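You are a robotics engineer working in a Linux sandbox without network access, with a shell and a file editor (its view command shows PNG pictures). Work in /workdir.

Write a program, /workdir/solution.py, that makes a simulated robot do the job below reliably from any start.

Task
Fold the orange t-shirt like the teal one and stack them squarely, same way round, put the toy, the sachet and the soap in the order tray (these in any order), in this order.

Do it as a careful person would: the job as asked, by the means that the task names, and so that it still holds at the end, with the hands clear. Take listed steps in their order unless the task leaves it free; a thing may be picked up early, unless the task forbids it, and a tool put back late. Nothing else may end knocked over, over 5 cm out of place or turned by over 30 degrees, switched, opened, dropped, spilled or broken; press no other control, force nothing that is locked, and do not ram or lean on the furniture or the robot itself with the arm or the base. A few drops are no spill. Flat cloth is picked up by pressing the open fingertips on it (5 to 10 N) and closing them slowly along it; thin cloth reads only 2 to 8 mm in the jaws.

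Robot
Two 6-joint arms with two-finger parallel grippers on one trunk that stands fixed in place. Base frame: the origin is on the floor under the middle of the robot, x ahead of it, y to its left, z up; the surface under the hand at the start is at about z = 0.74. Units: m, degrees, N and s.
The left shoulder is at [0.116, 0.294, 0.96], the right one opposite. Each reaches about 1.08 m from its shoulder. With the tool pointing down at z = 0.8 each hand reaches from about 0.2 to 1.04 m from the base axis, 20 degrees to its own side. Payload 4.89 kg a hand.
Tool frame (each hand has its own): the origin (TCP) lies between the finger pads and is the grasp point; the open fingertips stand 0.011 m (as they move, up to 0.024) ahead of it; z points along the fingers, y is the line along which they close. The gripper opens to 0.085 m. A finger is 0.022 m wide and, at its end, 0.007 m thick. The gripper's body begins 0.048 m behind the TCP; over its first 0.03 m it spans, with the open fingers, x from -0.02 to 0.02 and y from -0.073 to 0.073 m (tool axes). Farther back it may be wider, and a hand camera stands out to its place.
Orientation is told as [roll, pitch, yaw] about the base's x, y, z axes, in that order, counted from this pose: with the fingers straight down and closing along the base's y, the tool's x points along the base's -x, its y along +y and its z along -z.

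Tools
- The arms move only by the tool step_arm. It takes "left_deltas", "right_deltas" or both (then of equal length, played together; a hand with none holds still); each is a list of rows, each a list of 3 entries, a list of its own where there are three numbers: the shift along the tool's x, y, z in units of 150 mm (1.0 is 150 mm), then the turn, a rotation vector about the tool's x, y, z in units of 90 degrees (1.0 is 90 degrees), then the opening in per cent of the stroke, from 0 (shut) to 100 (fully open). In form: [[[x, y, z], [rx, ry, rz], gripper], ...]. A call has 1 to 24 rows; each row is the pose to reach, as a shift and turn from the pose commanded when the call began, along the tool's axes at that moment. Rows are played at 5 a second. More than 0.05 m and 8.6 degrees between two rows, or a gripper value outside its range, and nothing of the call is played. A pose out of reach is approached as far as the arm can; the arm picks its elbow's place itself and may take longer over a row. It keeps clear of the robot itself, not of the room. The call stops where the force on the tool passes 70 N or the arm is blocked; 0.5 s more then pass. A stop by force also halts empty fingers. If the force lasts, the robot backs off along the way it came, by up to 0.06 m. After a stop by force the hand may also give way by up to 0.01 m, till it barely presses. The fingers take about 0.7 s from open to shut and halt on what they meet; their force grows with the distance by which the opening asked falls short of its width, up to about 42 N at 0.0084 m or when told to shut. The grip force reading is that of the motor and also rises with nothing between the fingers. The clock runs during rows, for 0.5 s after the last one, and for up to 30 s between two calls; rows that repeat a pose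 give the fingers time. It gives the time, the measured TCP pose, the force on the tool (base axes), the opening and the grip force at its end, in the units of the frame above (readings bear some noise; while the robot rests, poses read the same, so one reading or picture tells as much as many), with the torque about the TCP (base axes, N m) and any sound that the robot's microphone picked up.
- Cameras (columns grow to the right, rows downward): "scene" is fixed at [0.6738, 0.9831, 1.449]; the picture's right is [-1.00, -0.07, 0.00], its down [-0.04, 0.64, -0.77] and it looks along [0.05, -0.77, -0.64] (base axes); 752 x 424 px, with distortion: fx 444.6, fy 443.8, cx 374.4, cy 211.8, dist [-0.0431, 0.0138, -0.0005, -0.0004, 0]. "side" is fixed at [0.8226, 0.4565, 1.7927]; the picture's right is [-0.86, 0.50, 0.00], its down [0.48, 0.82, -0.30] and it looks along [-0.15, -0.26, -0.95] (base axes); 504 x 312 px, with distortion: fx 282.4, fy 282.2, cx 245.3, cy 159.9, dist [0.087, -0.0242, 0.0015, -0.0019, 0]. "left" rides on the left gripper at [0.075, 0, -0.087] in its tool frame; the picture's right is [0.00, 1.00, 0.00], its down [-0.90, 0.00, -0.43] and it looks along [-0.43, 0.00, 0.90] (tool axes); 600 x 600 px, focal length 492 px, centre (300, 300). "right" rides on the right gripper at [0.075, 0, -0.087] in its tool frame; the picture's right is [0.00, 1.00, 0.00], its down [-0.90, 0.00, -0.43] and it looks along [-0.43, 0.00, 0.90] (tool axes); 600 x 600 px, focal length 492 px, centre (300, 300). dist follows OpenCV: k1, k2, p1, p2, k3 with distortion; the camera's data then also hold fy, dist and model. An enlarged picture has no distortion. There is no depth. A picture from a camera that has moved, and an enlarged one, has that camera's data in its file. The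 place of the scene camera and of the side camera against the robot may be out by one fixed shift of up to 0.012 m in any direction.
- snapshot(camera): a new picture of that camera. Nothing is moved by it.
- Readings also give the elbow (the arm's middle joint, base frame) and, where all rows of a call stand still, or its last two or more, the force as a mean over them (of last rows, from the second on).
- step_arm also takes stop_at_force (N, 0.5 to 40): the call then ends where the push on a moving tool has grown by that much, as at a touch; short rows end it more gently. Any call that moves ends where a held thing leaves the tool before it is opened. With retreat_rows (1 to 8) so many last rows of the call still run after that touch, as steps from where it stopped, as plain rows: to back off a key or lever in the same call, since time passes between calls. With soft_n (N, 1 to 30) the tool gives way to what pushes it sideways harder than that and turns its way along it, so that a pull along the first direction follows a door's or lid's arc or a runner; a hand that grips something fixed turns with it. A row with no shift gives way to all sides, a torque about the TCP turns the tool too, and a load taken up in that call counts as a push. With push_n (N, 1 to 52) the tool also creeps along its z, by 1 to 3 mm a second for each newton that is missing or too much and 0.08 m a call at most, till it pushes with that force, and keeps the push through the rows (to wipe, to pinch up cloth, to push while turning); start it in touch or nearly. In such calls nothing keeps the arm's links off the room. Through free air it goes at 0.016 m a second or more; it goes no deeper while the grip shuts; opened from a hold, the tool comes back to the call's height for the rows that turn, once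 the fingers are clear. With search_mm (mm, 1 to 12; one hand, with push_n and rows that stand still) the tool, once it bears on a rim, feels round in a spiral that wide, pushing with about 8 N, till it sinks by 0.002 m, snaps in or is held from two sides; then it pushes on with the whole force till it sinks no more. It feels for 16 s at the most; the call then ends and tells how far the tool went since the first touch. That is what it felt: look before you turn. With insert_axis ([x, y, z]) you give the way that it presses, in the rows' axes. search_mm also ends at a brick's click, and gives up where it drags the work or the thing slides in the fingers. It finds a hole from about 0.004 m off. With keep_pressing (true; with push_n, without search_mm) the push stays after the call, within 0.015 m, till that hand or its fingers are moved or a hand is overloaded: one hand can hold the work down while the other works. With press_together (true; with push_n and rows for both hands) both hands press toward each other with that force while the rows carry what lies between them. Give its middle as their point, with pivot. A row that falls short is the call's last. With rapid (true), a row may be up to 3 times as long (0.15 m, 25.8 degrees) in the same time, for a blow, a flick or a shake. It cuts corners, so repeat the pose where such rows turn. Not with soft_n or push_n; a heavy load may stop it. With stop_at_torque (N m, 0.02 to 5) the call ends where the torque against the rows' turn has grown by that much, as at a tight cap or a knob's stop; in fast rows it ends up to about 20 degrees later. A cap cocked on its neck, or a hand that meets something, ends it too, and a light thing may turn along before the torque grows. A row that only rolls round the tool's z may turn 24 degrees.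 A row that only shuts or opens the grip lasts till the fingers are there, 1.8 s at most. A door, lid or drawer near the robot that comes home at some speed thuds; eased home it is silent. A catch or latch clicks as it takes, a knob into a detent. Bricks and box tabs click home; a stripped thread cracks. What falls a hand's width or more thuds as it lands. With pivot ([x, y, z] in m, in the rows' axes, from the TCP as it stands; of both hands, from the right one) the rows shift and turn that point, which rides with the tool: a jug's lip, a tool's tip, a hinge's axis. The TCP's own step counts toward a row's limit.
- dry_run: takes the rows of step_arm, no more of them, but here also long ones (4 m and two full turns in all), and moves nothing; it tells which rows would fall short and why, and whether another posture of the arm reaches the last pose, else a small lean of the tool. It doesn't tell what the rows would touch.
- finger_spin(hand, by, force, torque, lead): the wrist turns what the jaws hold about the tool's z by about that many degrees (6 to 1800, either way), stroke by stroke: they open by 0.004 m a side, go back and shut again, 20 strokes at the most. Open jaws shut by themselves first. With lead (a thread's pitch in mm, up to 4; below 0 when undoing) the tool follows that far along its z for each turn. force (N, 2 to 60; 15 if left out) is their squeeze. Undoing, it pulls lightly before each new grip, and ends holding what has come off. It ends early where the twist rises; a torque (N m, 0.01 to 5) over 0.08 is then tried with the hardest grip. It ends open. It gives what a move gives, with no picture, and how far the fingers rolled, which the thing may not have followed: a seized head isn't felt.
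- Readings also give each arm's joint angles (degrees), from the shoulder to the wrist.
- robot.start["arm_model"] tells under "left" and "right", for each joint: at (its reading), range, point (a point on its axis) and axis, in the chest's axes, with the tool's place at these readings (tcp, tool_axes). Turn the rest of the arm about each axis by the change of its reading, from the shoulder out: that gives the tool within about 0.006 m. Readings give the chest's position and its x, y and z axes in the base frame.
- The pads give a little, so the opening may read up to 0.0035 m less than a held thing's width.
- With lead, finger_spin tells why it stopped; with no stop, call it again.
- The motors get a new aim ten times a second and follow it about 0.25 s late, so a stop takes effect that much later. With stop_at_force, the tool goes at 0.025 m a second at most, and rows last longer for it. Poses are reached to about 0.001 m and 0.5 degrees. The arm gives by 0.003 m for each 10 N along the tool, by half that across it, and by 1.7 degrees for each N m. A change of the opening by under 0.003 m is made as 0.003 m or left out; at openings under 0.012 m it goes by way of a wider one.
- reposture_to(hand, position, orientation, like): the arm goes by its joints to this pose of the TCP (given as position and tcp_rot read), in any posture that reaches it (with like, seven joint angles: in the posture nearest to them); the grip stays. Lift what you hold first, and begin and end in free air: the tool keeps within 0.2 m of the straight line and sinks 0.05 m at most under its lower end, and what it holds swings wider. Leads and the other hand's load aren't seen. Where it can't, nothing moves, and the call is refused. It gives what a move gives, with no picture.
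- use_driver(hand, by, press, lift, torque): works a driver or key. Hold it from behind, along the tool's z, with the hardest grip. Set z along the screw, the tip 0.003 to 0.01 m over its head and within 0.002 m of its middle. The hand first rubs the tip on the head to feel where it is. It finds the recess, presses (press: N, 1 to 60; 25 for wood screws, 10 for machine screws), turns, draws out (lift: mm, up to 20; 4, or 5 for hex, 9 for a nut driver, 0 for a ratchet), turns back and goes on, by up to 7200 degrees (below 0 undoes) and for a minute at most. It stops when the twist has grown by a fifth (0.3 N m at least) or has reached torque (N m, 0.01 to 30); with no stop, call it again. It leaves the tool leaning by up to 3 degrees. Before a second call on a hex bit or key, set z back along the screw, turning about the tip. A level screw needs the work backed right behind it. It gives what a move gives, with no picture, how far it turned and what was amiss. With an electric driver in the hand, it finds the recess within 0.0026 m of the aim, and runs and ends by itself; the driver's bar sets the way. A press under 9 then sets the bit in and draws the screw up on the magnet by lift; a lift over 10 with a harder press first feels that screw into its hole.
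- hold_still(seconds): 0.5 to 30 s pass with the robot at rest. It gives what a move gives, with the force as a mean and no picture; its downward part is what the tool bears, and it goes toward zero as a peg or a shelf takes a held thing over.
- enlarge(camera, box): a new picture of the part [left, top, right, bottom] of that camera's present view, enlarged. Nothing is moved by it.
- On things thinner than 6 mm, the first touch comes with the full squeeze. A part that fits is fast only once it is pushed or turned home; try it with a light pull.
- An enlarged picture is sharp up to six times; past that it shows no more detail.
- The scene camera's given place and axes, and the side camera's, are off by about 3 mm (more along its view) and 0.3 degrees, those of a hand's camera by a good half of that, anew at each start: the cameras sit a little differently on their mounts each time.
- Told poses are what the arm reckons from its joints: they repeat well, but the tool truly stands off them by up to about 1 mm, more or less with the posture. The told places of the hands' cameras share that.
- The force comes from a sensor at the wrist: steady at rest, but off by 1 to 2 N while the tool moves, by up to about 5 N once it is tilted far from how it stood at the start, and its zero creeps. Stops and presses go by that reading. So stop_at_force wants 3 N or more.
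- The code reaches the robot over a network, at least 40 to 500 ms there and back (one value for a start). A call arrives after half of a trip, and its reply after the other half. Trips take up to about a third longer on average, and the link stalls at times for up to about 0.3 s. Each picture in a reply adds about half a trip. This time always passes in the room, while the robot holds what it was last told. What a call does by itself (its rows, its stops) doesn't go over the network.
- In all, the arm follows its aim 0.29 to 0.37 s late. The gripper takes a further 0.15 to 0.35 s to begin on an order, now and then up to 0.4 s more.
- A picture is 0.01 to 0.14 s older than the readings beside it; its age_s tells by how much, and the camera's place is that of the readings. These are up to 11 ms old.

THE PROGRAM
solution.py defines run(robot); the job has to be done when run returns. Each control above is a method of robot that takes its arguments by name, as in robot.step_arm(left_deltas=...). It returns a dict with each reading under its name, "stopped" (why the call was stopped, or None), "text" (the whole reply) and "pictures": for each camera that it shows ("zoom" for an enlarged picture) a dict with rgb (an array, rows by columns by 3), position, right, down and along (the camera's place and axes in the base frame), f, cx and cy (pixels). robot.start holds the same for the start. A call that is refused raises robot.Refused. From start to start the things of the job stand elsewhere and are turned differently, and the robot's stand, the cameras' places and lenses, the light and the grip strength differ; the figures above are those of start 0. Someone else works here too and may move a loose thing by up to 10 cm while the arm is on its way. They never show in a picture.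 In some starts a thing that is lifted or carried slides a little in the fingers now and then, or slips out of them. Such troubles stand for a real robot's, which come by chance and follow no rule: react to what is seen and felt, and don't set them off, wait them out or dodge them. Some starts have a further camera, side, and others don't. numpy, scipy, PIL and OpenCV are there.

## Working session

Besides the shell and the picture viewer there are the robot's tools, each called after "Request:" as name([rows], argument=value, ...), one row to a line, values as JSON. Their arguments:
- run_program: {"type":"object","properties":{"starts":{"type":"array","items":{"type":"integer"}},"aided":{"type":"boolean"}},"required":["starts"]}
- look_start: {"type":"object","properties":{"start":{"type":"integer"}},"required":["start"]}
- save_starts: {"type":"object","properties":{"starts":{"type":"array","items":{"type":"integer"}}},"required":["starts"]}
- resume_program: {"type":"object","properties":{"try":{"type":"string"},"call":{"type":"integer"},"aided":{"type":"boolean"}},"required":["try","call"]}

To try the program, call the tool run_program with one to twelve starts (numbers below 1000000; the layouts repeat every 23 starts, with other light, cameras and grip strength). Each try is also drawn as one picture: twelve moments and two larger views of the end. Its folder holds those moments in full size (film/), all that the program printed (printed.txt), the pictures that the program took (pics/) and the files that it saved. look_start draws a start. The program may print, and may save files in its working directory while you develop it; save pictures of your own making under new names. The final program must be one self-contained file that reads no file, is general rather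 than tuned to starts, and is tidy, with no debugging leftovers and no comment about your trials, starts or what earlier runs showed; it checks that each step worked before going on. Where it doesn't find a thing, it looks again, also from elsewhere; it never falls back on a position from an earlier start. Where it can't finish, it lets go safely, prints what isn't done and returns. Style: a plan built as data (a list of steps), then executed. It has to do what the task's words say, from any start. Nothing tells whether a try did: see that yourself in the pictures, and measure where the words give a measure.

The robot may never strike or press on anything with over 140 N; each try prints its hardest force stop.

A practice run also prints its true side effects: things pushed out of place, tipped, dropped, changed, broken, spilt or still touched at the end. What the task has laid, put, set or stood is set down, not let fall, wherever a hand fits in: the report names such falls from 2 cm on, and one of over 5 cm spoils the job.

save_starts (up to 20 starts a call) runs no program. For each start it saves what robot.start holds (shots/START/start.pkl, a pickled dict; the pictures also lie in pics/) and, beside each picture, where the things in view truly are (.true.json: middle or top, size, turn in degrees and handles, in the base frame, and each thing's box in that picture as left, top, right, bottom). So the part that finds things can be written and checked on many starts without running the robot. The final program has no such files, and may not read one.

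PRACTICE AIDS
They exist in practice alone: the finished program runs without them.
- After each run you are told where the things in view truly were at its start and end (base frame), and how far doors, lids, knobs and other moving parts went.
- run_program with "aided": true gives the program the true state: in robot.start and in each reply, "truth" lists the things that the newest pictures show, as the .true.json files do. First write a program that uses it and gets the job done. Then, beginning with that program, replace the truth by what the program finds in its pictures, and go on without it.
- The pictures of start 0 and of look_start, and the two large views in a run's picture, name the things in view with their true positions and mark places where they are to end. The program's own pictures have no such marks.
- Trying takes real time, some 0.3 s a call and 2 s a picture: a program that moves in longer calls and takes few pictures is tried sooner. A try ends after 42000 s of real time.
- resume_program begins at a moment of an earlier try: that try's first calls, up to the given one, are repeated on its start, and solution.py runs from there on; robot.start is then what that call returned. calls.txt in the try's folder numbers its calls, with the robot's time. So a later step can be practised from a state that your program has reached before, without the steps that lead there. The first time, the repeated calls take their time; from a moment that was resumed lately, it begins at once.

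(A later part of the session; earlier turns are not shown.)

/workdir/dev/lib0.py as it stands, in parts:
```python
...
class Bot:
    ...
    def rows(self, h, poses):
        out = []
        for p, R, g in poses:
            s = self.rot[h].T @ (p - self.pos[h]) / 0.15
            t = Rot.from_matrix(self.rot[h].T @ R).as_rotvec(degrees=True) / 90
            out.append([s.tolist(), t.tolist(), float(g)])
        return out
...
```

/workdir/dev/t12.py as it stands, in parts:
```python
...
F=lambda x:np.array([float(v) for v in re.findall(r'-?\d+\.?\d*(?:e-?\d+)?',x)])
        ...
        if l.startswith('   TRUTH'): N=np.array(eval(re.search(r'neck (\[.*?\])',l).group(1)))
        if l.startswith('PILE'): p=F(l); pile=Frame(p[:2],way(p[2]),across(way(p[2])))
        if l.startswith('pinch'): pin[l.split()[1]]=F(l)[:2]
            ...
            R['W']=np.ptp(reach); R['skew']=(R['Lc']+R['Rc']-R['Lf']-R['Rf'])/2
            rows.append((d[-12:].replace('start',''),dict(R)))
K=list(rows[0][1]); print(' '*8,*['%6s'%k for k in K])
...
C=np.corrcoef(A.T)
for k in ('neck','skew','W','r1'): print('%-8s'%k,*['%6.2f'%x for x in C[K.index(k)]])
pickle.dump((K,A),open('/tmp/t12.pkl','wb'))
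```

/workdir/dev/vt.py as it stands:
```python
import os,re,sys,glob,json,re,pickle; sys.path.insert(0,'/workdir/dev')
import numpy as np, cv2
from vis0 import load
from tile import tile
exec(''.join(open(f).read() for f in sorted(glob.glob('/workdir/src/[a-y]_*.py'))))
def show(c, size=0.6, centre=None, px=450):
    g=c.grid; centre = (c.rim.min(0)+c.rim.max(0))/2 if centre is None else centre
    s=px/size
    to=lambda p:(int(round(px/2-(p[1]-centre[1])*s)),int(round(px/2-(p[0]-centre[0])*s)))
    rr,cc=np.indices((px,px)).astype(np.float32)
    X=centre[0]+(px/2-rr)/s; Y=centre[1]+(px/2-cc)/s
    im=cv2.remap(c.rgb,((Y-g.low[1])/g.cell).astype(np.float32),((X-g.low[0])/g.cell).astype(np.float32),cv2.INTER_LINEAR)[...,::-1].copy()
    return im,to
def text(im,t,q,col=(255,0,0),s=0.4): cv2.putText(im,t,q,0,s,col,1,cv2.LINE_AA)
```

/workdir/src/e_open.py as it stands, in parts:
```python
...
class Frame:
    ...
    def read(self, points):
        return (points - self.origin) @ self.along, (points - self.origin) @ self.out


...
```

View /workdir/dev/t.png

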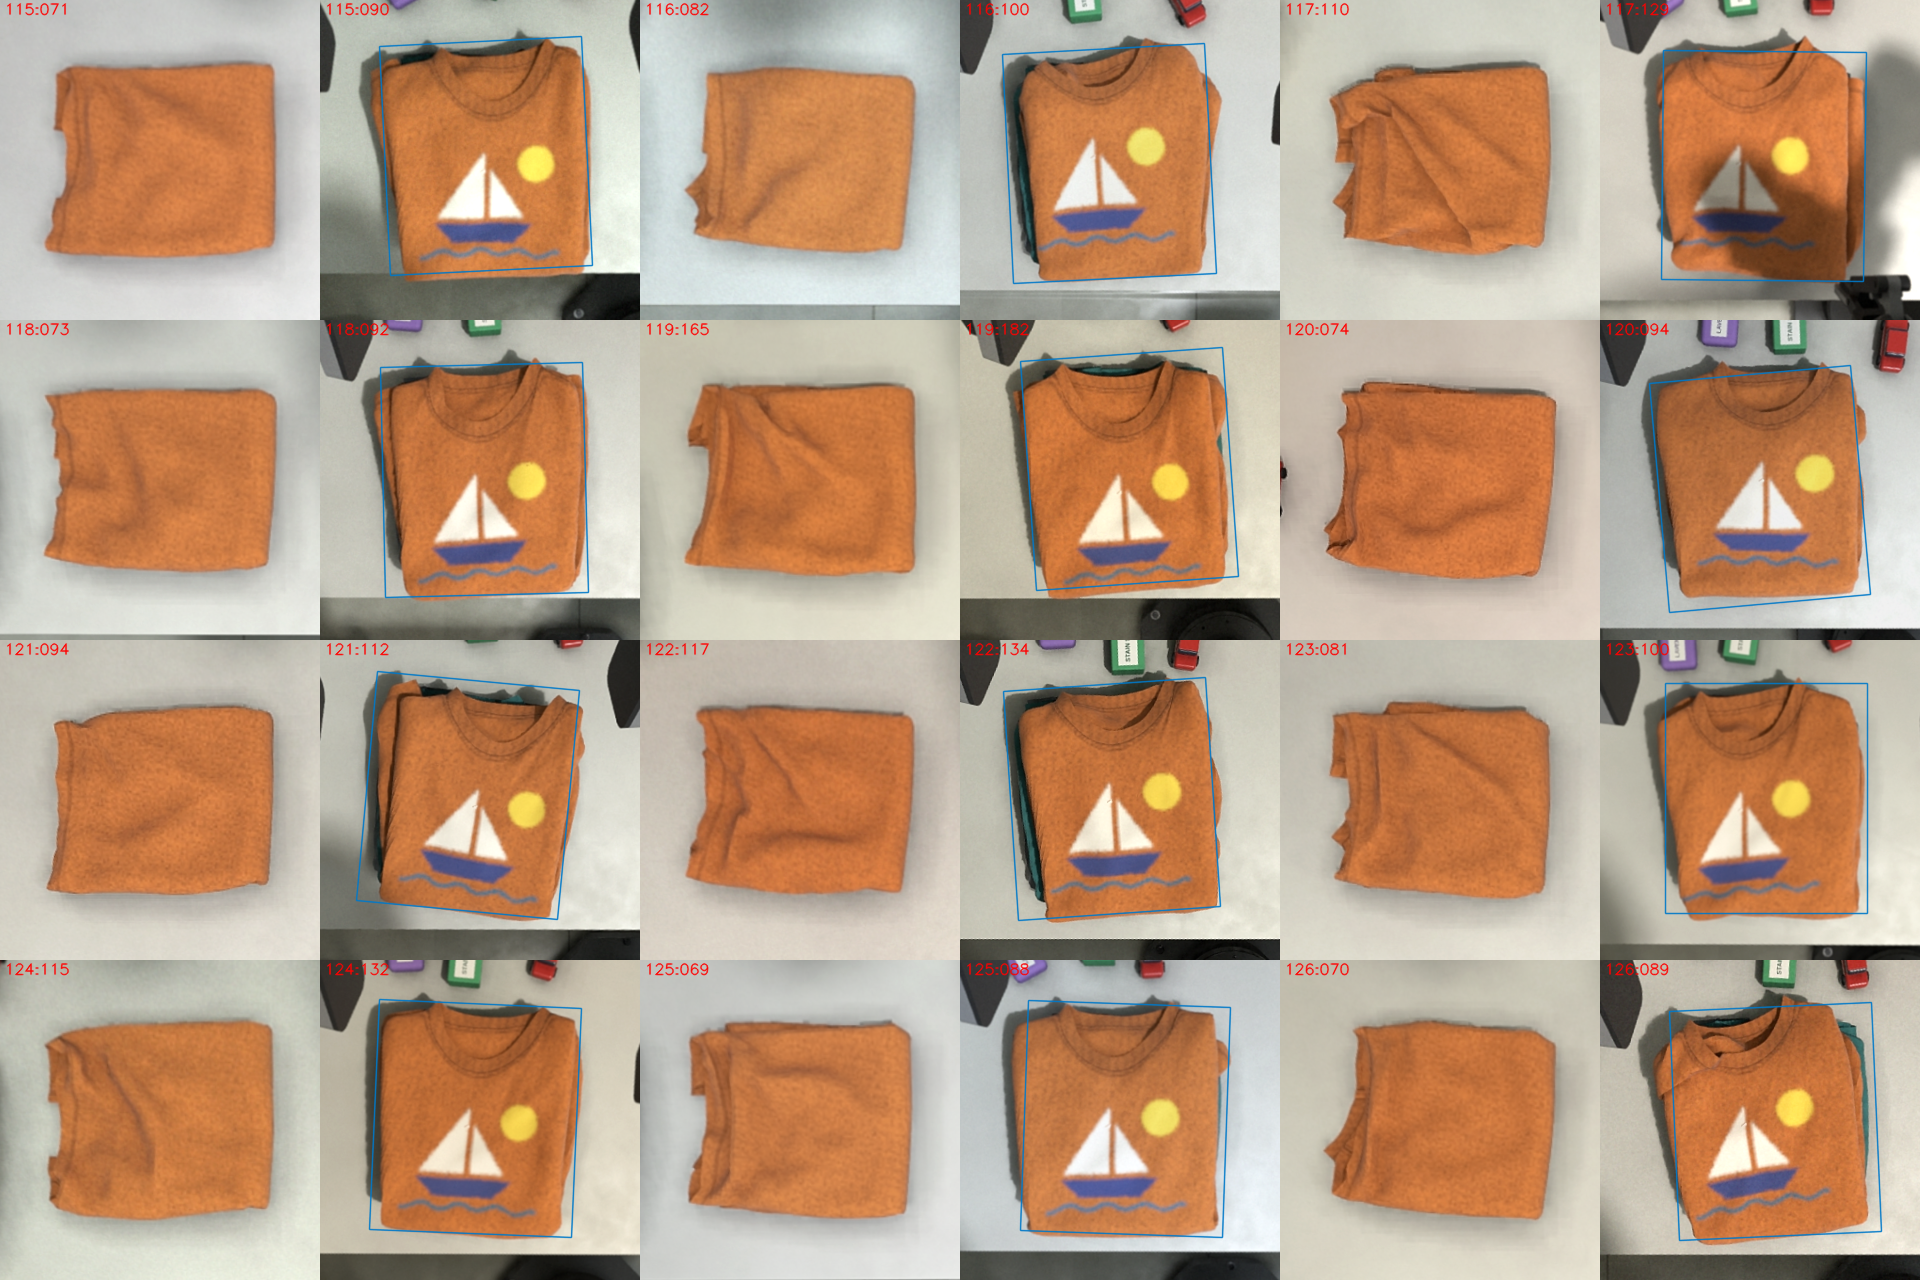

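```bash
cd /workdir; for s in 118 116; do echo "=== $s"; sed -n '/STACKED/,$p' runs/017_start$s/log.txt | cut -c1-210; done
```

```text
=== 118
STACKED run -0.127 0.126 reach -0.111 0.115 size [0.253 0.226] fill 0.856 teal 0.0 print 76.24 436.4
STEP 5 put the soap in the tray
[71] 1r t=189.3 real=2 r [0.595,-0.302,1.09] [0,0,0] F[-0.1,-0.4,0.0] w0.0851 g0.0  
[72] 1r t=191.5 real=3 l [0.705,0.335,1.177] [0,16,-8] F[-0.3,0.3,0.7] w0.0851 g0.1  
[73] snapshot left t=None real=2
[74] 4r t=194.3 real=3 l [0.978,0.31,0.911] [0,-9,-7] F[0.2,-0.2,0.1] w0.0851 g0.1  
[75] snapshot left t=None real=2
PLACE soap [ 0.034 -0.003] 35.0 0.017 [1.08  0.301] 5.617 []
[76] 4r t=198.0 real=6 l [0.808,0.318,1.162] [0,5,-8] F[-0.4,0.5,0.5] w0.0851 g0.0  
[77] snapshot left t=None real=3
[78] 4r t=201.5 real=5 l [0.846,0.285,0.838] [0,-10,5] F[0.5,0.1,-0.1] w0.0851 g0.1  
[79] snapshot left t=None real=2
[80] 6r t=204.5 real=4 l [0.844,0.284,0.799] [0,-10,5] F[-0.3,-0.5,1.1] w0.0511 g0.2  
[81] 1r t=206.8 real=4 l [0.844,0.284,0.769] [0,-10,5] F[-1.0,-0.4,0.9] w0.0511 g0.0  
[82] 1r t=208.7 real=4 l [0.844,0.284,0.769] [0,-10,5] F[-0.7,-0.4,0.9] w0.038 g16.4  
[83] 3r t=210.4 real=5 l [0.844,0.284,0.815] [0,-10,5] F[-0.3,0.1,0.2] w0.0352 g0.1 STOP stopped in row 3 (left hand): the held thing left the tool; the commanded pose is now the  
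TROUBLE the soap did not come up
[84] 1r t=212.1 real=3 l [0.844,0.284,0.815] [0,-10,5] F[-0.2,-0.1,0.0] w0.042 g0.1 | r [0.595,-0.302,1.09] [0,0,0] F[-0.1,0.3,-0.1] w0.0851 g0.1  
[85] 2r t=213.6 real=2 l [0.835,0.283,0.864] [0,-10,5] F[-0.1,0.6,-0.5] w0.042 g0.0 | r [0.596,-0.302,1.14] [0,0,0] F[0.3,-0.4,-0.2] w0.0851 g0.0  
[86] 2r t=215.7 real=4 l [0.982,0.313,0.905] [0,-15,-6] F[-0.6,-0.5,0.2] w0.0851 g0.1  
[87] snapshot left t=None real=2
STEP 5 put the soap in the tray
[88] 1r t=217.8 real=4 r [0.594,-0.302,1.09] [0,0,0] F[0.1,-0.3,0.4] w0.0851 g0.0  
[89] 1r t=219.1 real=3 l [0.982,0.313,0.904] [0,-14,-7] F[0.1,0.2,-0.1] w0.0851 g0.1  
[90] snapshot left t=None real=2
PLACE soap [ 0.034 -0.003] 35.0 0.017 [1.08  0.301] 5.658 []
[91] 4r t=221.8 real=6 l [0.809,0.317,1.163] [0,5,-8] F[-0.6,-0.3,1.0] w0.0851 g0.2  
[92] snapshot left t=None real=3
[93] 4r t=224.7 real=6 l [0.837,0.284,0.836] [0,-10,5] F[-0.4,0.6,0.2] w0.0851 g0.0  
[94] snapshot left t=None real=2
[95] 6r t=227.7 real=6 l [0.836,0.282,0.8] [0,-10,5] F[0.3,-0.2,1.0] w0.0511 g0.0  
[96] 1r t=230.0 real=5 l [0.838,0.283,0.769] [0,-10,5] F[0.1,-0.3,0.7] w0.0511 g0.2  
[97] 1r t=231.7 real=4 l [0.838,0.283,0.769] [0,-10,5] F[0.0,-0.2,0.7] w0.0352 g0.0  
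[98] 1r t=233.6 real=5 l [0.838,0.283,0.769] [0,-10,5] F[0.1,-0.4,0.8] w0.0312 g0.1  
[99] 1r t=235.4 real=6 l [0.838,0.283,0.769] [0,-10,5] F[-0.1,-0.3,0.8] w0.0283 g0.0  
[100] 1r t=237.3 real=4 l [0.838,0.283,0.769] [0,-10,5] F[0.1,-0.2,0.6] w0.0243 g0.0  
[101] 1r t=239.2 real=4 l [0.838,0.283,0.769] [0,-10,5] F[0.2,-0.2,0.7] w0.0213 g0.0  
[102] 1r t=241.1 real=3 l [0.838,0.283,0.769] [0,-10,5] F[-0.2,-0.6,0.7] w0.0173 g0.0  
[103] 1r t=242.9 real=3 l [0.838,0.283,0.769] [0,-10,5] F[0.0,-0.2,0.9] w0.0144 g0.0  
TROUBLE the soap did not come up
[104] 1r t=244.6 real=3 l [0.838,0.283,0.769] [0,-10,5] F[0.2,-0.1,0.7] w0.0325 g0.1 | r [0.595,-0.302,1.09] [0,0,0] F[0.3,-0.3,-0.4] w0.0851 g0.0  
[105] 2r t=246.1 real=3 l [0.829,0.282,0.818] [0,-10,5] F[0.4,0.3,0.3] w0.0325 g0.1 | r [0.595,-0.302,1.141] [0,0,0] F[-0.2,-0.2,-0.4] w0.0851 g0.1  
[106] 3r t=248.3 real=4 l [0.982,0.312,0.904] [0,-14,-7] F[-0.1,0.2,-0.2] w0.0851 g0.0  
[107] snapshot left t=None real=2
STEP 5 put the soap in the tray
[108] 1r t=250.4 real=2 r [0.595,-0.301,1.09] [0,0,0] F[-0.3,0.4,0.5] w0.0851 g0.0  
[109] 1r t=251.7 real=2 l [0.982,0.312,0.904] [0,-15,-7] F[-0.3,-0.1,0.1] w0.0851 g0.0  
[110] snapshot left t=None real=2
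PLACE soap [ 0.034 -0.003] 35.0 0.017 [1.08  0.301] 5.638 []
[111] 4r t=254.8 real=4 l [0.808,0.317,1.162] [0,5,-8] F[-0.1,-0.6,0.5] w0.0851 g0.1  
[112] snapshot left t=None real=2
[113] 4r t=257.6 real=4 l [0.883,0.326,0.837] [0,-10,6] F[0.1,0.1,-0.2] w0.0851 g0.1  
[114] snapshot left t=None real=2
[115] 6r t=260.6 real=4 l [0.883,0.325,0.799] [0,-10,6] F[-0.3,-0.6,0.6] w0.0517 g0.0  
[116] 1r t=262.9 real=4 l [0.882,0.324,0.778] [0,-10,6] F[0.0,-0.1,0.2] w0.0517 g0.1 STOP stopped in row 1 (left hand): the force on the tool changed by as much as was asked; the c 
TROUBLE the fingers met something beside the soap
[117] 1r t=264.6 real=3 l [0.882,0.324,0.778] [0,-10,6] F[-0.2,-0.2,0.2] w0.0583 g0.1 | r [0.595,-0.301,1.09] [0,0,0] F[0.1,-0.3,-0.3] w0.0851 g0.1  
[118] 2r t=266.1 real=2 l [0.874,0.323,0.826] [0,-10,6] F[-0.4,0.2,0.0] w0.0583 g0.1 | r [0.596,-0.301,1.14] [0,0,0] F[0.6,-0.9,-0.9] w0.0851 g0.0  
[119] 3r t=267.8 real=3 l [0.982,0.312,0.905] [0,-14,-6] F[-0.3,0.1,0.6] w0.0851 g0.1  
[120] snapshot left t=None real=2
STEP 5 put the soap in the tray
[121] 1r t=270.0 real=2 r [0.595,-0.302,1.09] [0,0,0] F[0.2,-0.1,0.1] w0.0851 g0.1  
[122] 1r t=271.2 real=2 l [0.982,0.312,0.904] [0,-14,-7] F[0.0,-0.2,0.4] w0.0851 g0.0  
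[123] snapshot left t=None real=2
PLACE soap [ 0.034 -0.003] 35.0 0.017 [1.079 0.301] 5.677 []
[124] 4r t=274.0 real=3 l [0.809,0.321,1.163] [0,5,-8] F[-0.2,0.5,0.4] w0.0851 g0.0  
[125] snapshot left t=None real=2
[126] 4r t=276.8 real=3 l [0.883,0.324,0.836] [0,-9,6] F[0.1,-0.4,0.1] w0.0851 g0.0  
[127] snapshot left t=None real=2
[128] 6r t=279.9 real=4 l [0.883,0.324,0.799] [0,-10,6] F[-0.4,-0.2,0.5] w0.0511 g0.1  
[129] 1r t=282.5 real=4 l [0.882,0.324,0.773] [0,-10,6] F[-0.3,0.0,2.3] w0.0511 g0.2 STOP stopped in row 1 (left hand): the force on the tool changed by as much as was asked; the c 
TROUBLE the fingers met something beside the soap
[130] 1r t=284.0 real=3 l [0.882,0.324,0.772] [0,-10,6] F[-0.4,-0.6,0.9] w0.0583 g0.0 | r [0.595,-0.302,1.089] [0,0,0] F[-0.1,-0.4,0.4] w0.0851 g0.1  
[131] 2r t=285.4 real=2 l [0.873,0.324,0.821] [0,-10,6] F[-0.2,-0.6,0.3] w0.0583 g0.0 | r [0.595,-0.302,1.139] [0,0,0] F[0.4,-0.9,-0.5] w0.0851 g0.1  
[132] 3r t=287.7 real=3 l [0.982,0.312,0.904] [0,-14,-7] F[-0.6,-0.2,0.0] w0.0851 g0.0  
[133] snapshot left t=None real=2
STEP 5 put the soap in the tray
[134] 1r t=289.8 real=2 r [0.595,-0.301,1.09] [0,0,0] F[0.0,-0.2,0.0] w0.0851 g0.2  
[135] 1r t=291.1 real=2 l [0.982,0.313,0.905] [0,-15,-7] F[-0.6,-0.3,-0.5] w0.0851 g0.0  
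[136] snapshot left t=None real=2
PLACE soap [ 0.034 -0.003] 35.0 0.017 [1.079 0.301] 5.53 []
[137] 4r t=293.8 real=3 l [0.809,0.318,1.163] [0,5,-8] F[-0.9,0.0,0.6] w0.0851 g0.1  
[138] snapshot left t=None real=2
[139] 4r t=296.5 real=3 l [0.883,0.326,0.838] [0,-10,6] F[-0.6,-0.6,0.7] w0.0851 g0.0  
[140] snapshot left t=None real=2
[141] 6r t=299.5 real=4 l [0.882,0.324,0.797] [0,-10,6] F[-0.3,-0.6,1.0] w0.0517 g0.0  
[142] 1r t=301.7 real=3 l [0.883,0.324,0.769] [0,-10,6] F[-0.3,-0.1,0.4] w0.0517 g0.0  
[143] 1r t=303.4 real=4 l [0.883,0.324,0.769] [0,-10,6] F[-0.3,0.0,0.6] w0.038 g17.1  
[144] 3r t=305.1 real=5 l [0.882,0.325,0.815] [0,-10,6] F[-0.4,0.0,-0.5] w0.038 g17.0  
[145] 7r t=306.9 real=7 l [1.001,0.308,0.816] [0,-25,6] F[-0.3,-0.9,0.1] w0.0352 g0.1 STOP stopped in row 5 (left hand): the held thing left the tool; the commanded pose is now the  
TROUBLE the soap slipped out of the fingers
[146] 1r t=308.4 real=4 l [1.001,0.308,0.816] [0,-25,6] F[-0.2,-0.2,0.5] w0.042 g0.0 | r [0.596,-0.301,1.09] [0,0,0] F[-0.6,-0.2,-0.2] w0.0851 g0.0  
[147] 2r t=310.0 real=3 l [0.98,0.306,0.861] [0,-25,6] F[-0.3,-0.1,0.6] w0.042 g0.0 | r [0.595,-0.301,1.14] [0,0,0] F[-0.2,-1.1,-0.2] w0.0851 g0.2  
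[148] 1r t=312.0 real=4 l [0.981,0.312,0.904] [0,-14,-7] F[0.2,-0.2,0.1] w0.0851 g0.1  
[149] snapshot left t=None real=2
STEP 6 put the sachet in the tray
[150] 1r t=314.1 real=3 r [0.595,-0.302,1.09] [0,0,0] F[0.0,-0.6,0.3] w0.0851 g0.1  
[151] 1r t=315.4 real=2 l [0.982,0.312,0.904] [0,-15,-7] F[-0.4,0.1,-0.1] w0.0851 g0.2  
[152] snapshot left t=None real=2
PLACE sachet [-0.035  0.034] 17.5 0.008 [1.079 0.301] 5.572 []
[153] 4r t=318.2 real=5 l [0.812,0.319,1.164] [0,6,-8] F[-0.7,-0.2,0.8] w0.0851 g0.0  
[154] snapshot left t=None real=2
[155] 4r t=321.0 real=4 l [0.854,0.383,0.837] [0,-9,1] F[-0.4,0.1,0.3] w0.0851 g0.0  
[156] snapshot left t=None real=2
[157] 6r t=324.1 real=5 l [0.855,0.383,0.798] [0,-10,0] F[-0.4,-0.6,0.3] w0.0553 g0.1  
[158] 1r t=326.4 real=4 l [0.855,0.383,0.768] [0,-10,0] F[-1.2,-0.7,0.7] w0.0553 g0.1  
[159] 1r t=328.0 real=3 l [0.855,0.383,0.768] [0,-10,0] F[-0.9,-0.7,1.6] w0.0405 g4.5  
[160] 1r t=330.1 real=6 l [0.855,0.383,0.768] [0,-10,1] F[-1.5,-0.6,1.9] w0.0384 g16.7  
[161] 3r t=331.8 real=4 l [0.855,0.384,0.814] [0,-10,1] F[-0.3,-1.0,0.2] w0.0384 g16.8  
[162] 6r t=334.2 real=5 l [1.025,0.329,0.817] [0,-17,5] F[-0.5,-0.2,0.2] w0.0384 g16.3  
[163] 1r t=336.9 real=5 l [1.025,0.331,0.776] [0,-17,5] F[-0.2,-0.1,0.4] w0.0384 g17.0  
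[164] 1r t=338.6 real=3 l [1.025,0.331,0.776] [0,-17,5] F[-0.4,-0.2,0.9] w0.0456 g0.1  
[165] 2r t=340.1 real=2 l [1.01,0.329,0.823] [0,-17,5] F[0.2,-0.1,0.4] w0.0456 g0.0  
[166] 2r t=342.1 real=3 l [0.981,0.313,0.904] [0,-15,-6] F[-0.4,0.2,0.7] w0.0851 g0.1  
[167] snapshot left t=None real=2
STEP 7 put the toy in the tray
[168] 1r t=344.3 real=2 r [0.595,-0.302,1.09] [0,0,0] F[0.2,-0.6,0.7] w0.0851 g0.0  
[169] 1r t=345.6 real=2 l [0.982,0.313,0.904] [0,-14,-7] F[0.5,-0.4,0.4] w0.0851 g0.0  
[170] snapshot left t=None real=2
PLACE toy [-0.028 -0.041] 22.5 0.014 [1.08  0.301] 5.601 ['sachet']
[171] 4r t=348.4 real=4 l [0.808,0.317,1.163] [0,5,-7] F[-0.6,-0.3,0.8] w0.0851 g0.0  
[172] snapshot left t=None real=2
[173] 4r t=351.0 real=4 l [0.888,0.205,0.838] [0,-10,-1] F[-0.9,-0.2,1.0] w0.0851 g0.1  
[174] snapshot left t=None real=2
[175] 6r t=354.1 real=5 l [0.889,0.207,0.798] [0,-10,-1] F[-0.1,0.0,0.5] w0.0435 g0.0  
[176] 1r t=356.2 real=5 l [0.889,0.206,0.77] [0,-10,-1] F[-0.3,-0.6,1.1] w0.0435 g0.0  
[177] 1r t=358.1 real=4 l [0.889,0.207,0.77] [0,-10,-1] F[-0.1,-0.4,0.9] w0.0308 g17.0  
[178] 3r t=359.8 real=4 l [0.889,0.206,0.816] [0,-10,-1] F[-0.2,0.1,-0.5] w0.0308 g17.5  
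[179] 5r t=361.9 real=5 l [1.031,0.255,0.819] [0,-22,6] F[-0.2,-0.8,0.1] w0.0308 g17.2  
[180] 1r t=364.6 real=7 l [1.031,0.255,0.778] [0,-22,6] F[-0.2,-0.3,0.4] w0.0308 g16.9  
[181] 1r t=366.7 real=4 l [1.031,0.255,0.777] [0,-22,6] F[-0.6,-0.4,0.3] w0.038 g0.0  
[182] 2r t=368.2 real=2 l [1.012,0.253,0.824] [0,-22,6] F[0.2,-0.3,0.3] w0.038 g0.1  
[183] 2r t=370.8 real=4 l [0.981,0.313,0.904] [0,-15,-7] F[0.3,0.0,0.1] w0.0847 g0.0  
[184] snapshot left t=None real=2
STEP 8 put the soap in the tray
[185] 1r t=372.8 real=2 r [0.595,-0.302,1.09] [0,0,0] F[-0.2,-0.4,0.6] w0.0851 g0.1  
[186] 1r t=374.1 real=2 l [0.982,0.31,0.904] [0,-15,-7] F[-0.3,0.0,0.0] w0.0847 g0.1  
[187] snapshot left t=None real=2
PLACE soap [ 0.034 -0.003] 35.0 0.017 [1.079 0.298] 6.201 ['sachet', 'toy']
[188] 4r t=376.8 real=5 l [0.81,0.317,1.164] [0,5,-8] F[-0.9,0.1,1.0] w0.0847 g0.1  
[189] snapshot left t=None real=2
[190] 4r t=379.5 real=4 l [0.934,0.316,0.836] [0,-9,10] F[0.0,-0.1,0.5] w0.0847 g0.0  
[191] snapshot left t=None real=2
[192] 6r t=382.5 real=4 l [0.935,0.316,0.799] [0,-10,10] F[-0.5,-0.6,1.0] w0.0511 g0.1  
[193] 1r t=384.8 real=5 l [0.935,0.315,0.769] [0,-10,10] F[-0.2,-0.2,0.9] w0.0511 g0.1  
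[194] 1r t=386.6 real=5 l [0.935,0.316,0.769] [0,-10,10] F[-0.4,-0.1,0.9] w0.038 g16.9  
[195] 3r t=388.3 real=6 l [0.935,0.316,0.815] [0,-10,10] F[-0.4,0.1,-0.7] w0.038 g16.6  
[196] 5r t=390.4 real=7 l [1.08,0.295,0.818] [1,-35,6] F[-1.0,-0.7,-0.7] w0.038 g16.5  
[197] 1r t=393.1 real=10 l [1.08,0.295,0.776] [0,-35,6] F[0.0,-0.4,0.8] w0.038 g16.8  
[198] 1r t=394.8 real=7 l [1.08,0.295,0.775] [0,-35,6] F[0.0,-0.3,0.8] w0.0452 g0.2  
[199] 2r t=396.3 real=5 l [1.052,0.292,0.816] [0,-35,6] F[0.6,-0.2,-0.5] w0.0452 g0.0  
[200] 3r t=398.5 real=5 l [0.981,0.31,0.904] [0,-14,-7] F[-0.2,-0.6,0.1] w0.0851 g0.1  
[201] snapshot left t=None real=3
STEP 9 put the sachet in the tray
[202] 1r t=400.6 real=3 r [0.596,-0.301,1.09] [0,0,0] F[-0.9,-0.4,-0.5] w0.0851 g0.0  
[203] 1r t=401.9 real=3 l [0.981,0.31,0.904] [0,-14,-7] F[0.0,-0.8,0.1] w0.0851 g0.1  
[204] snapshot left t=None real=2
[205] 1r t=404.0 real=4 l [0.981,0.309,0.905] [0,-14,-7] F[-0.4,-0.4,-0.2] w0.0851 g0.1  
[206] snapshot left t=None real=3
STEP 10 put the toy in the tray
[207] 1r t=406.2 real=3 r [0.595,-0.302,1.09] [0,0,0] F[-0.5,-0.9,0.0] w0.0851 g0.2  
[208] 1r t=407.5 real=2 l [0.982,0.31,0.903] [0,-14,-7] F[-0.2,-0.3,0.5] w0.0851 g0.0  
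[209] snapshot left t=None real=2
[210] 1r t=409.6 real=4 l [0.981,0.31,0.905] [0,-14,-7] F[-0.3,-0.1,0.1] w0.0851 g0.1  
[211] snapshot left t=None real=2
[212] 5r t=413.4 real=5 l [0.596,0.299,1.089] [0,0,0] F[0.0,-0.8,0.6] w0.0851 g0.0 | r [0.596,-0.301,1.09] [0,0,0] F[-0.7,-0.2,-0.1] w0.0851 g0.1  
=== 116
STACKED run -0.123 0.129 reach -0.121 0.092 size [0.251 0.213] fill 0.72 teal 0.001 print 13.5 419.5
STEP 5 put the soap in the tray
[80] 1r t=167.9 real=4 r [0.648,-0.32,1.09] [0,0,0] F[0.5,0.5,0.2] w0.0851 g0.0  
[81] 1r t=169.7 real=4 l [0.704,0.334,1.178] [0,15,-8] F[-0.3,0.2,-0.5] w0.0847 g0.0  
[82] snapshot left t=None real=1
[83] 4r t=171.4 real=3 l [0.978,0.248,0.91] [0,-9,-10] F[0.4,0.5,-0.2] w0.0847 g0.0  
[84] snapshot left t=None real=1
PLACE soap [ 0.034 -0.003] 42.5 0.017 [1.088 0.223] -17.437 []
[85] 4r t=174.0 real=4 l [0.783,0.26,1.15] [0,0,-13] F[-0.6,0.0,0.5] w0.0847 g0.2  
[86] snapshot left t=None real=1
[87] 4r t=175.6 real=3 l [0.901,0.299,0.838] [0,-10,5] F[-0.2,0.3,1.2] w0.0847 g0.0  
[88] snapshot left t=None real=2
[89] 6r t=178.6 real=5 l [0.9,0.299,0.799] [0,-10,6] F[-0.3,1.1,0.4] w0.0507 g0.1  
[90] 1r t=180.5 real=3 l [0.899,0.299,0.769] [0,-10,6] F[-0.5,0.3,0.8] w0.0507 g0.1  
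[91] 1r t=182.0 real=3 l [0.899,0.299,0.769] [0,-10,6] F[0.0,0.5,1.2] w0.0381 g17.6  
[92] 3r t=183.3 real=3 l [0.9,0.299,0.815] [0,-10,6] F[-0.2,0.9,-0.4] w0.0381 g17.2  
[93] 7r t=185.3 real=4 l [1.083,0.222,0.818] [0,-43,-17] F[0.5,2.3,3.4] w0.0344 g0.0 STOP stopped in row 7 (left hand): the held thing left the tool; the commanded pose is now the  
TROUBLE the soap slipped out of the fingers
[94] 1r t=186.6 real=2 l [1.083,0.222,0.818] [0,-43,-17] F[0.8,2.4,3.0] w0.0414 g0.1 | r [0.648,-0.321,1.09] [0,0,0] F[-0.5,0.7,0.0] w0.0851 g0.1  
[95] 2r t=187.7 real=2 l [1.05,0.232,0.855] [0,-43,-17] F[1.3,2.4,3.2] w0.0414 g0.1 | r [0.648,-0.32,1.14] [0,0,0] F[-0.5,0.8,-0.3] w0.0851 g0.1  
[96] 2r t=189.4 real=2 l [0.991,0.241,0.904] [0,-14,-11] F[0.1,1.2,0.8] w0.0847 g0.1  
[97] snapshot left t=None real=1
STEP 6 put the sachet in the tray
[98] 1r t=190.6 real=2 r [0.647,-0.319,1.091] [0,0,0] F[0.4,0.8,0.5] w0.0851 g0.1  
[99] 1r t=191.5 real=1 l [0.99,0.242,0.904] [0,-14,-11] F[0.3,1.0,0.9] w0.0847 g0.0  
[100] snapshot left t=None real=1
PLACE sachet [0.027 0.037] 40.0 0.017 [1.087 0.224] -17.538 ['soap']
[101] 4r t=193.5 real=4 l [0.78,0.258,1.149] [0,0,-12] F[0.1,0.0,0.0] w0.0847 g0.0  
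[102] snapshot left t=None real=1
[103] 4r t=196.0 real=4 l [0.948,0.386,0.838] [0,-10,-8] F[0.1,1.3,0.7] w0.0847 g0.0  
[104] snapshot left t=None real=2
[105] 6r t=199.0 real=5 l [0.946,0.39,0.798] [0,-10,-8] F[0.2,0.7,0.9] w0.0548 g0.1  
[106] 1r t=200.8 real=4 l [0.946,0.389,0.768] [0,-10,-8] F[-0.4,0.9,0.7] w0.0548 g0.1  
[107] 1r t=202.3 real=3 l [0.946,0.389,0.769] [0,-10,-8] F[-0.4,1.0,1.5] w0.0403 g3.2  
[108] 1r t=203.6 real=4 l [0.946,0.389,0.769] [0,-10,-8] F[-0.5,0.9,1.6] w0.0389 g13.7  
[109] 3r t=204.9 real=3 l [0.945,0.389,0.814] [0,-10,-8] F[0.3,0.8,0.1] w0.0389 g14.4  
[110] 7r t=207.0 real=6 l [1.089,0.261,0.817] [0,-40,-18] F[0.3,2.9,2.8] w0.0389 g13.8  
[111] 1r t=209.4 real=7 l [1.089,0.261,0.783] [0,-40,-18] F[1.0,2.2,3.1] w0.0389 g14.4 STOP stopped in row 1 (left hand): the force on the tool changed by as much as was asked; the c 
[112] 1r t=210.7 real=4 l [1.089,0.262,0.784] [0,-40,-18] F[1.2,2.1,3.9] w0.0459 g0.0  
[113] 2r t=211.8 real=2 l [1.058,0.272,0.822] [0,-40,-18] F[1.0,2.0,3.2] w0.0459 g0.1  
[114] 3r t=214.6 real=4 l [0.991,0.242,0.905] [0,-14,-11] F[0.2,1.2,1.0] w0.0847 g0.1  
[115] snapshot left t=None real=1
STEP 7 put the toy in the tray
[116] 1r t=215.8 real=2 r [0.647,-0.319,1.09] [0,0,0] F[-0.4,0.6,0.1] w0.0851 g0.0  
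[117] 1r t=216.8 real=1 l [0.988,0.243,0.904] [0,-14,-11] F[0.3,1.0,1.1] w0.0847 g0.1  
[118] snapshot left t=None real=1
PLACE toy [-0.028 -0.041] 22.5 0.014 [1.086 0.225] -17.397 ['sachet']
[119] 4r t=219.7 real=4 l [0.78,0.259,1.15] [0,0,-12] F[-0.2,0.4,0.1] w0.0847 g0.1  
[120] snapshot left t=None real=1
[121] 4r t=221.3 real=2 l [0.902,0.172,0.838] [0,-10,28] F[-0.3,0.4,1.1] w0.0847 g0.1  
[122] snapshot left t=None real=1
[123] 6r t=223.4 real=3 l [0.9,0.175,0.799] [0,-10,28] F[-0.3,0.8,1.0] w0.0444 g0.1  
[124] 1r t=225.3 real=3 l [0.898,0.174,0.769] [0,-10,28] F[0.1,0.5,1.1] w0.0444 g0.1  
[125] 1r t=227.0 real=5 l [0.898,0.175,0.769] [0,-10,28] F[-0.7,0.8,1.2] w0.0311 g16.7  
[126] 3r t=228.3 real=3 l [0.898,0.174,0.816] [0,-10,28] F[-0.2,0.5,-1.0] w0.0311 g16.8  
[127] 7r t=230.4 real=4 l [1.023,0.201,0.82] [0,-23,-18] F[0.3,1.5,1.4] w0.0307 g17.2  
[128] 1r t=232.8 real=5 l [1.022,0.202,0.778] [0,-23,-18] F[0.0,1.4,1.8] w0.0307 g16.9  
[129] 1r t=234.1 real=3 l [1.022,0.202,0.778] [0,-23,-18] F[0.4,1.4,2.3] w0.0381 g0.1  
[130] 2r t=235.2 real=2 l [1.004,0.208,0.823] [0,-23,-18] F[0.5,1.3,1.4] w0.0381 g0.0  
[131] 2r t=236.9 real=3 l [0.988,0.243,0.905] [0,-14,-11] F[0.5,1.1,1.4] w0.0851 g0.0  
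[132] snapshot left t=None real=1
STEP 8 put the soap in the tray
[133] 1r t=238.1 real=2 r [0.648,-0.32,1.09] [0,0,0] F[-0.5,0.7,0.0] w0.0851 g0.1  
[134] 1r t=239.0 real=1 l [0.987,0.241,0.904] [0,-14,-11] F[0.1,1.5,1.0] w0.0851 g0.1  
[135] snapshot left t=None real=1
[136] 1r t=240.2 real=2 l [0.988,0.242,0.905] [0,-14,-11] F[0.2,1.4,0.8] w0.0851 g0.1  
[137] snapshot left t=None real=1
STEP 9 put the sachet in the tray
[138] 1r t=241.4 real=2 r [0.647,-0.32,1.09] [0,0,0] F[-0.4,0.3,0.0] w0.0851 g0.1  
[139] 1r t=242.3 real=2 l [0.987,0.241,0.904] [0,-14,-11] F[0.1,1.1,1.2] w0.0851 g0.1  
[140] snapshot left t=None real=1
[141] 1r t=243.5 real=2 l [0.986,0.242,0.905] [0,-14,-11] F[0.3,1.0,1.0] w0.0851 g0.0  
[142] snapshot left t=None real=1
STEP 10 put the toy in the tray
[143] 1r t=244.7 real=1 r [0.648,-0.32,1.089] [-1,0,0] F[-0.2,0.3,0.3] w0.0851 g0.1  
[144] 1r t=245.6 real=1 l [0.988,0.241,0.905] [0,-14,-11] F[0.1,1.2,0.9] w0.0851 g0.1  
[145] snapshot left t=None real=1
[146] 1r t=246.8 real=2 l [0.988,0.241,0.903] [-1,-15,-11] F[0.0,1.0,1.4] w0.0851 g0.1  
[147] snapshot left t=None real=1
[148] 4r t=249.8 real=4 l [0.647,0.279,1.09] [0,0,0] F[-0.2,0.4,0.2] w0.0851 g0.1 | r [0.648,-0.319,1.09] [0,0,0] F[-0.3,0.5,0.0] w0.0851 g0.0  
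```

```bash
cd /workdir; for d in runs/017_start*; do echo "== $d"; grep -E "^(HOLD|READY|TROUBLE|CHECK|NEAR)" $d/log.txt | cut -c1-230 | sed -E 's/\[\[.*//' ; done
```

```text
== runs/017_start115
HOLD cornersN 
HOLD flankl 
READY stray 0.003 collar [ 0.472 -0.049  0.479 -0.154] short -0.029 print 0.0 cuff [ 0.355 -0.37 ] hem [-0.001 -0.267] moved [-0.005  0.007] turn -1.143
NEAR fold -0.203 shift 0.14
== runs/017_start116
HOLD cornersN 
HOLD shouldersl 
HOLD flankl 
READY stray 0.013 collar [ 0.455 -0.041  0.483 -0.13 ] short -0.038 print 0.0 cuff [ 0.361 -0.346] hem [ 0.016 -0.259] moved [-0.006  0.011] turn -1.409
NEAR fold -0.197 shift 0.16
TROUBLE the soap slipped out of the fingers
== runs/017_start117
HOLD cornersN 
HOLD flankl 
READY stray 0.008 collar None short 0.435 print 0.0 cuff [ 0.341 -0.36 ] hem [ 0.029 -0.27 ] moved [-0.001  0.   ] turn -1.144
HOLD flankl 
READY stray 0.005 collar [ 0.479 -0.044  0.471 -0.156] short -0.027 print 17.06 cuff [ 0.344 -0.369] hem [ 0.042 -0.284] moved [-0.02  -0.007] turn -2.173
HOLD flankl 
READY stray 0.004 collar [ 0.456 -0.045  0.473 -0.151] short -0.035 print 0.0 cuff [ 0.339 -0.362] hem [ 0.031 -0.267] moved [0.    0.015] turn -0.285
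NEAR fold -0.201 shift 0.15
== runs/017_start118
HOLD cornersN 
HOLD flankl 
READY stray 0.002 collar [ 0.475 -0.046  0.484 -0.149] short -0.026 print 0.0 cuff [ 0.359 -0.366] hem [ 0.019 -0.275] moved [-0.013  0.009] turn -2.149
NEAR fold -0.2 shift 0.156
TROUBLE the soap did not come up
TROUBLE the soap did not come up
TROUBLE the fingers met something beside the soap
TROUBLE the fingers met something beside the soap
TROUBLE the soap slipped out of the fingers
== runs/017_start119
HOLD cornersN 
HOLD flankl 
READY stray 0.01 collar [ 0.467 -0.037  0.471 -0.145] short -0.012 print 0.0 cuff [ 0.33  -0.356] hem [ 0.047 -0.228] moved [-0.037  0.019] turn 0.539
HOLD flankl 
READY stray 0.011 collar [ 0.47  -0.039  0.462 -0.153] short -0.02 print 11.21 cuff [ 0.331 -0.364] hem [ 0.06  -0.261] moved [-0.028 -0.002] turn -2.914
HOLD shouldersl 
HOLD flankl 
READY stray 0.007 collar [ 0.465 -0.065  0.461 -0.17 ] short -0.041 print 0.0 cuff [ 0.315 -0.37 ] hem [ 0.065 -0.272] moved [-0.011  0.014] turn -0.319
HOLD shouldersl 
HOLD flankl 
READY stray 0.011 collar [ 0.484 -0.05   0.502 -0.156] short -0.046 print 28.03 cuff [ 0.398 -0.376] hem [ 0.036 -0.299] moved [-0.008 -0.005] turn -3.446
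HOLD flankl 
READY stray 0.004 collar [ 0.476 -0.049  0.468 -0.159] short -0.024 print 0.0 cuff [ 0.345 -0.377] hem [-0.    -0.266] moved [-0.005  0.002] turn -2.193
NEAR fold -0.203 shift 0.136
== runs/017_start120
HOLD cornersN 
HOLD flankl 
READY stray 0.004 collar [ 0.468 -0.056  0.477 -0.156] short -0.027 print 0.0 cuff [ 0.344 -0.369] hem [ 0.017 -0.266] moved [-0.012  0.006] turn -0.772
NEAR fold -0.203 shift 0.139
== runs/017_start121
HOLD cornersN 
HOLD flankl 
READY stray 0.007 collar [ 0.483 -0.026  0.479 -0.136] short -0.012 print 15.8 cuff [ 0.382 -0.365] hem [ 0.048 -0.293] moved [-0.009 -0.008] turn -5.355
HOLD flankl 
READY stray 0.003 collar [ 0.473 -0.049  0.48  -0.157] short -0.035 print 0.0 cuff [ 0.352 -0.373] hem [ 0.004 -0.267] moved [-0.007  0.019] turn -0.566
NEAR fold -0.203 shift 0.162
TROUBLE the toy did not come up
== runs/017_start122
HOLD cornersN 
HOLD shouldersl 
HOLD flankl 
READY stray 0.008 collar [ 0.46  -0.029  0.483 -0.124] short -0.031 print 0.0 cuff [ 0.365 -0.345] hem [ 0.016 -0.258] moved [-0.012  0.013] turn -2.033
HOLD flankl 
READY stray 0.004 collar [ 0.489 -0.041  0.478 -0.147] short -0.015 print 24.74 cuff [ 0.37  -0.371] hem [ 0.031 -0.285] moved [-0.019  0.   ] turn -3.53
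HOLD flankl 
READY stray 0.004 collar [ 0.467 -0.048  0.475 -0.153] short -0.035 print 0.0 cuff [ 0.344 -0.366] hem [ 0.019 -0.256] moved [-0.008  0.018] turn -1.182
NEAR fold -0.203 shift 0.152
== runs/017_start123
HOLD cornersN 
HOLD shouldersl 
HOLD flankl 
READY stray 0.01 collar [ 0.455 -0.044  0.476 -0.146] short -0.039 print 0.0 cuff [ 0.345 -0.358] hem [ 0.038 -0.285] moved [-0.002  0.005] turn -1.303
NEAR fold -0.197 shift 0.144
== runs/017_start124
HOLD cornersN 
HOLD shouldersl 
HOLD flankl 
READY stray 0.007 collar [ 0.477 -0.052  0.493 -0.149] short -0.059 print 0.0 cuff [ 0.376 -0.372] hem [ 0.011 -0.278] moved [-0.009  0.008] turn -1.918
HOLD flankl 
READY stray 0.005 collar [ 0.49  -0.041  0.483 -0.146] short -0.019 print 25.91 cuff [ 0.384 -0.379] hem [ 0.022 -0.296] moved [-0.011 -0.003] turn -3.422
HOLD flankl 
READY stray 0.006 collar [ 0.486 -0.058  0.495 -0.163] short -0.036 print 0.0 cuff [ 0.364 -0.379] hem [ 0.028 -0.234] moved [-0.019  0.012] turn -2.029
NEAR fold -0.203 shift 0.145
== runs/017_start125
HOLD cornersN 
HOLD flankl 
READY stray 0.004 collar [ 0.471 -0.05   0.477 -0.156] short -0.027 print 0.0 cuff [ 0.353 -0.374] hem [ 0.004 -0.273] moved [-0.004  0.006] turn -1.041
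NEAR fold -0.203 shift 0.149
== runs/017_start126
HOLD cornersN 
HOLD flankl 
READY stray 0.006 collar [ 0.456 -0.043  0.482 -0.143] short -0.029 print 0.0 cuff [ 0.36  -0.364] hem [ 0.028 -0.266] moved [-0.013  0.009] turn -1.228
NEAR fold -0.197 shift 0.148
```

```bash
cd /workdir; python3 - <<'E'
s=open('dev/t12.py').read()
s=s.replace("        if l.startswith('PILE')","        if l.startswith('READY') and 'None' not in l:\n            q=F(l); RD=dict(half=-(q[2]+q[4])/2,cs=q[3]-q[1],len=(q[1]+q[3])/2,stray=q[0],cuffr=q[7],hemr=q[9],hemq=q[10])\n        if l.startswith('NEAR'): R.update(RD); R['cmd']=-F(l)[0]\n        if l.startswith('PILE')")
s=s.replace("            rows.append(","            R['own']=R['neck']-(reach.max()+reach.min())/2\n            rows.append(")
s=s.replace("('neck','skew','W','r1')","('neck','own','nk','wc','skew','W','r1')")
open('dev/t15.py','w').write(s)
E
python3 dev/t15.py 015 016 017 | sed 's/  */ /g' | column -t | cut -c1-260
```

```text
bash: column: command not found
```

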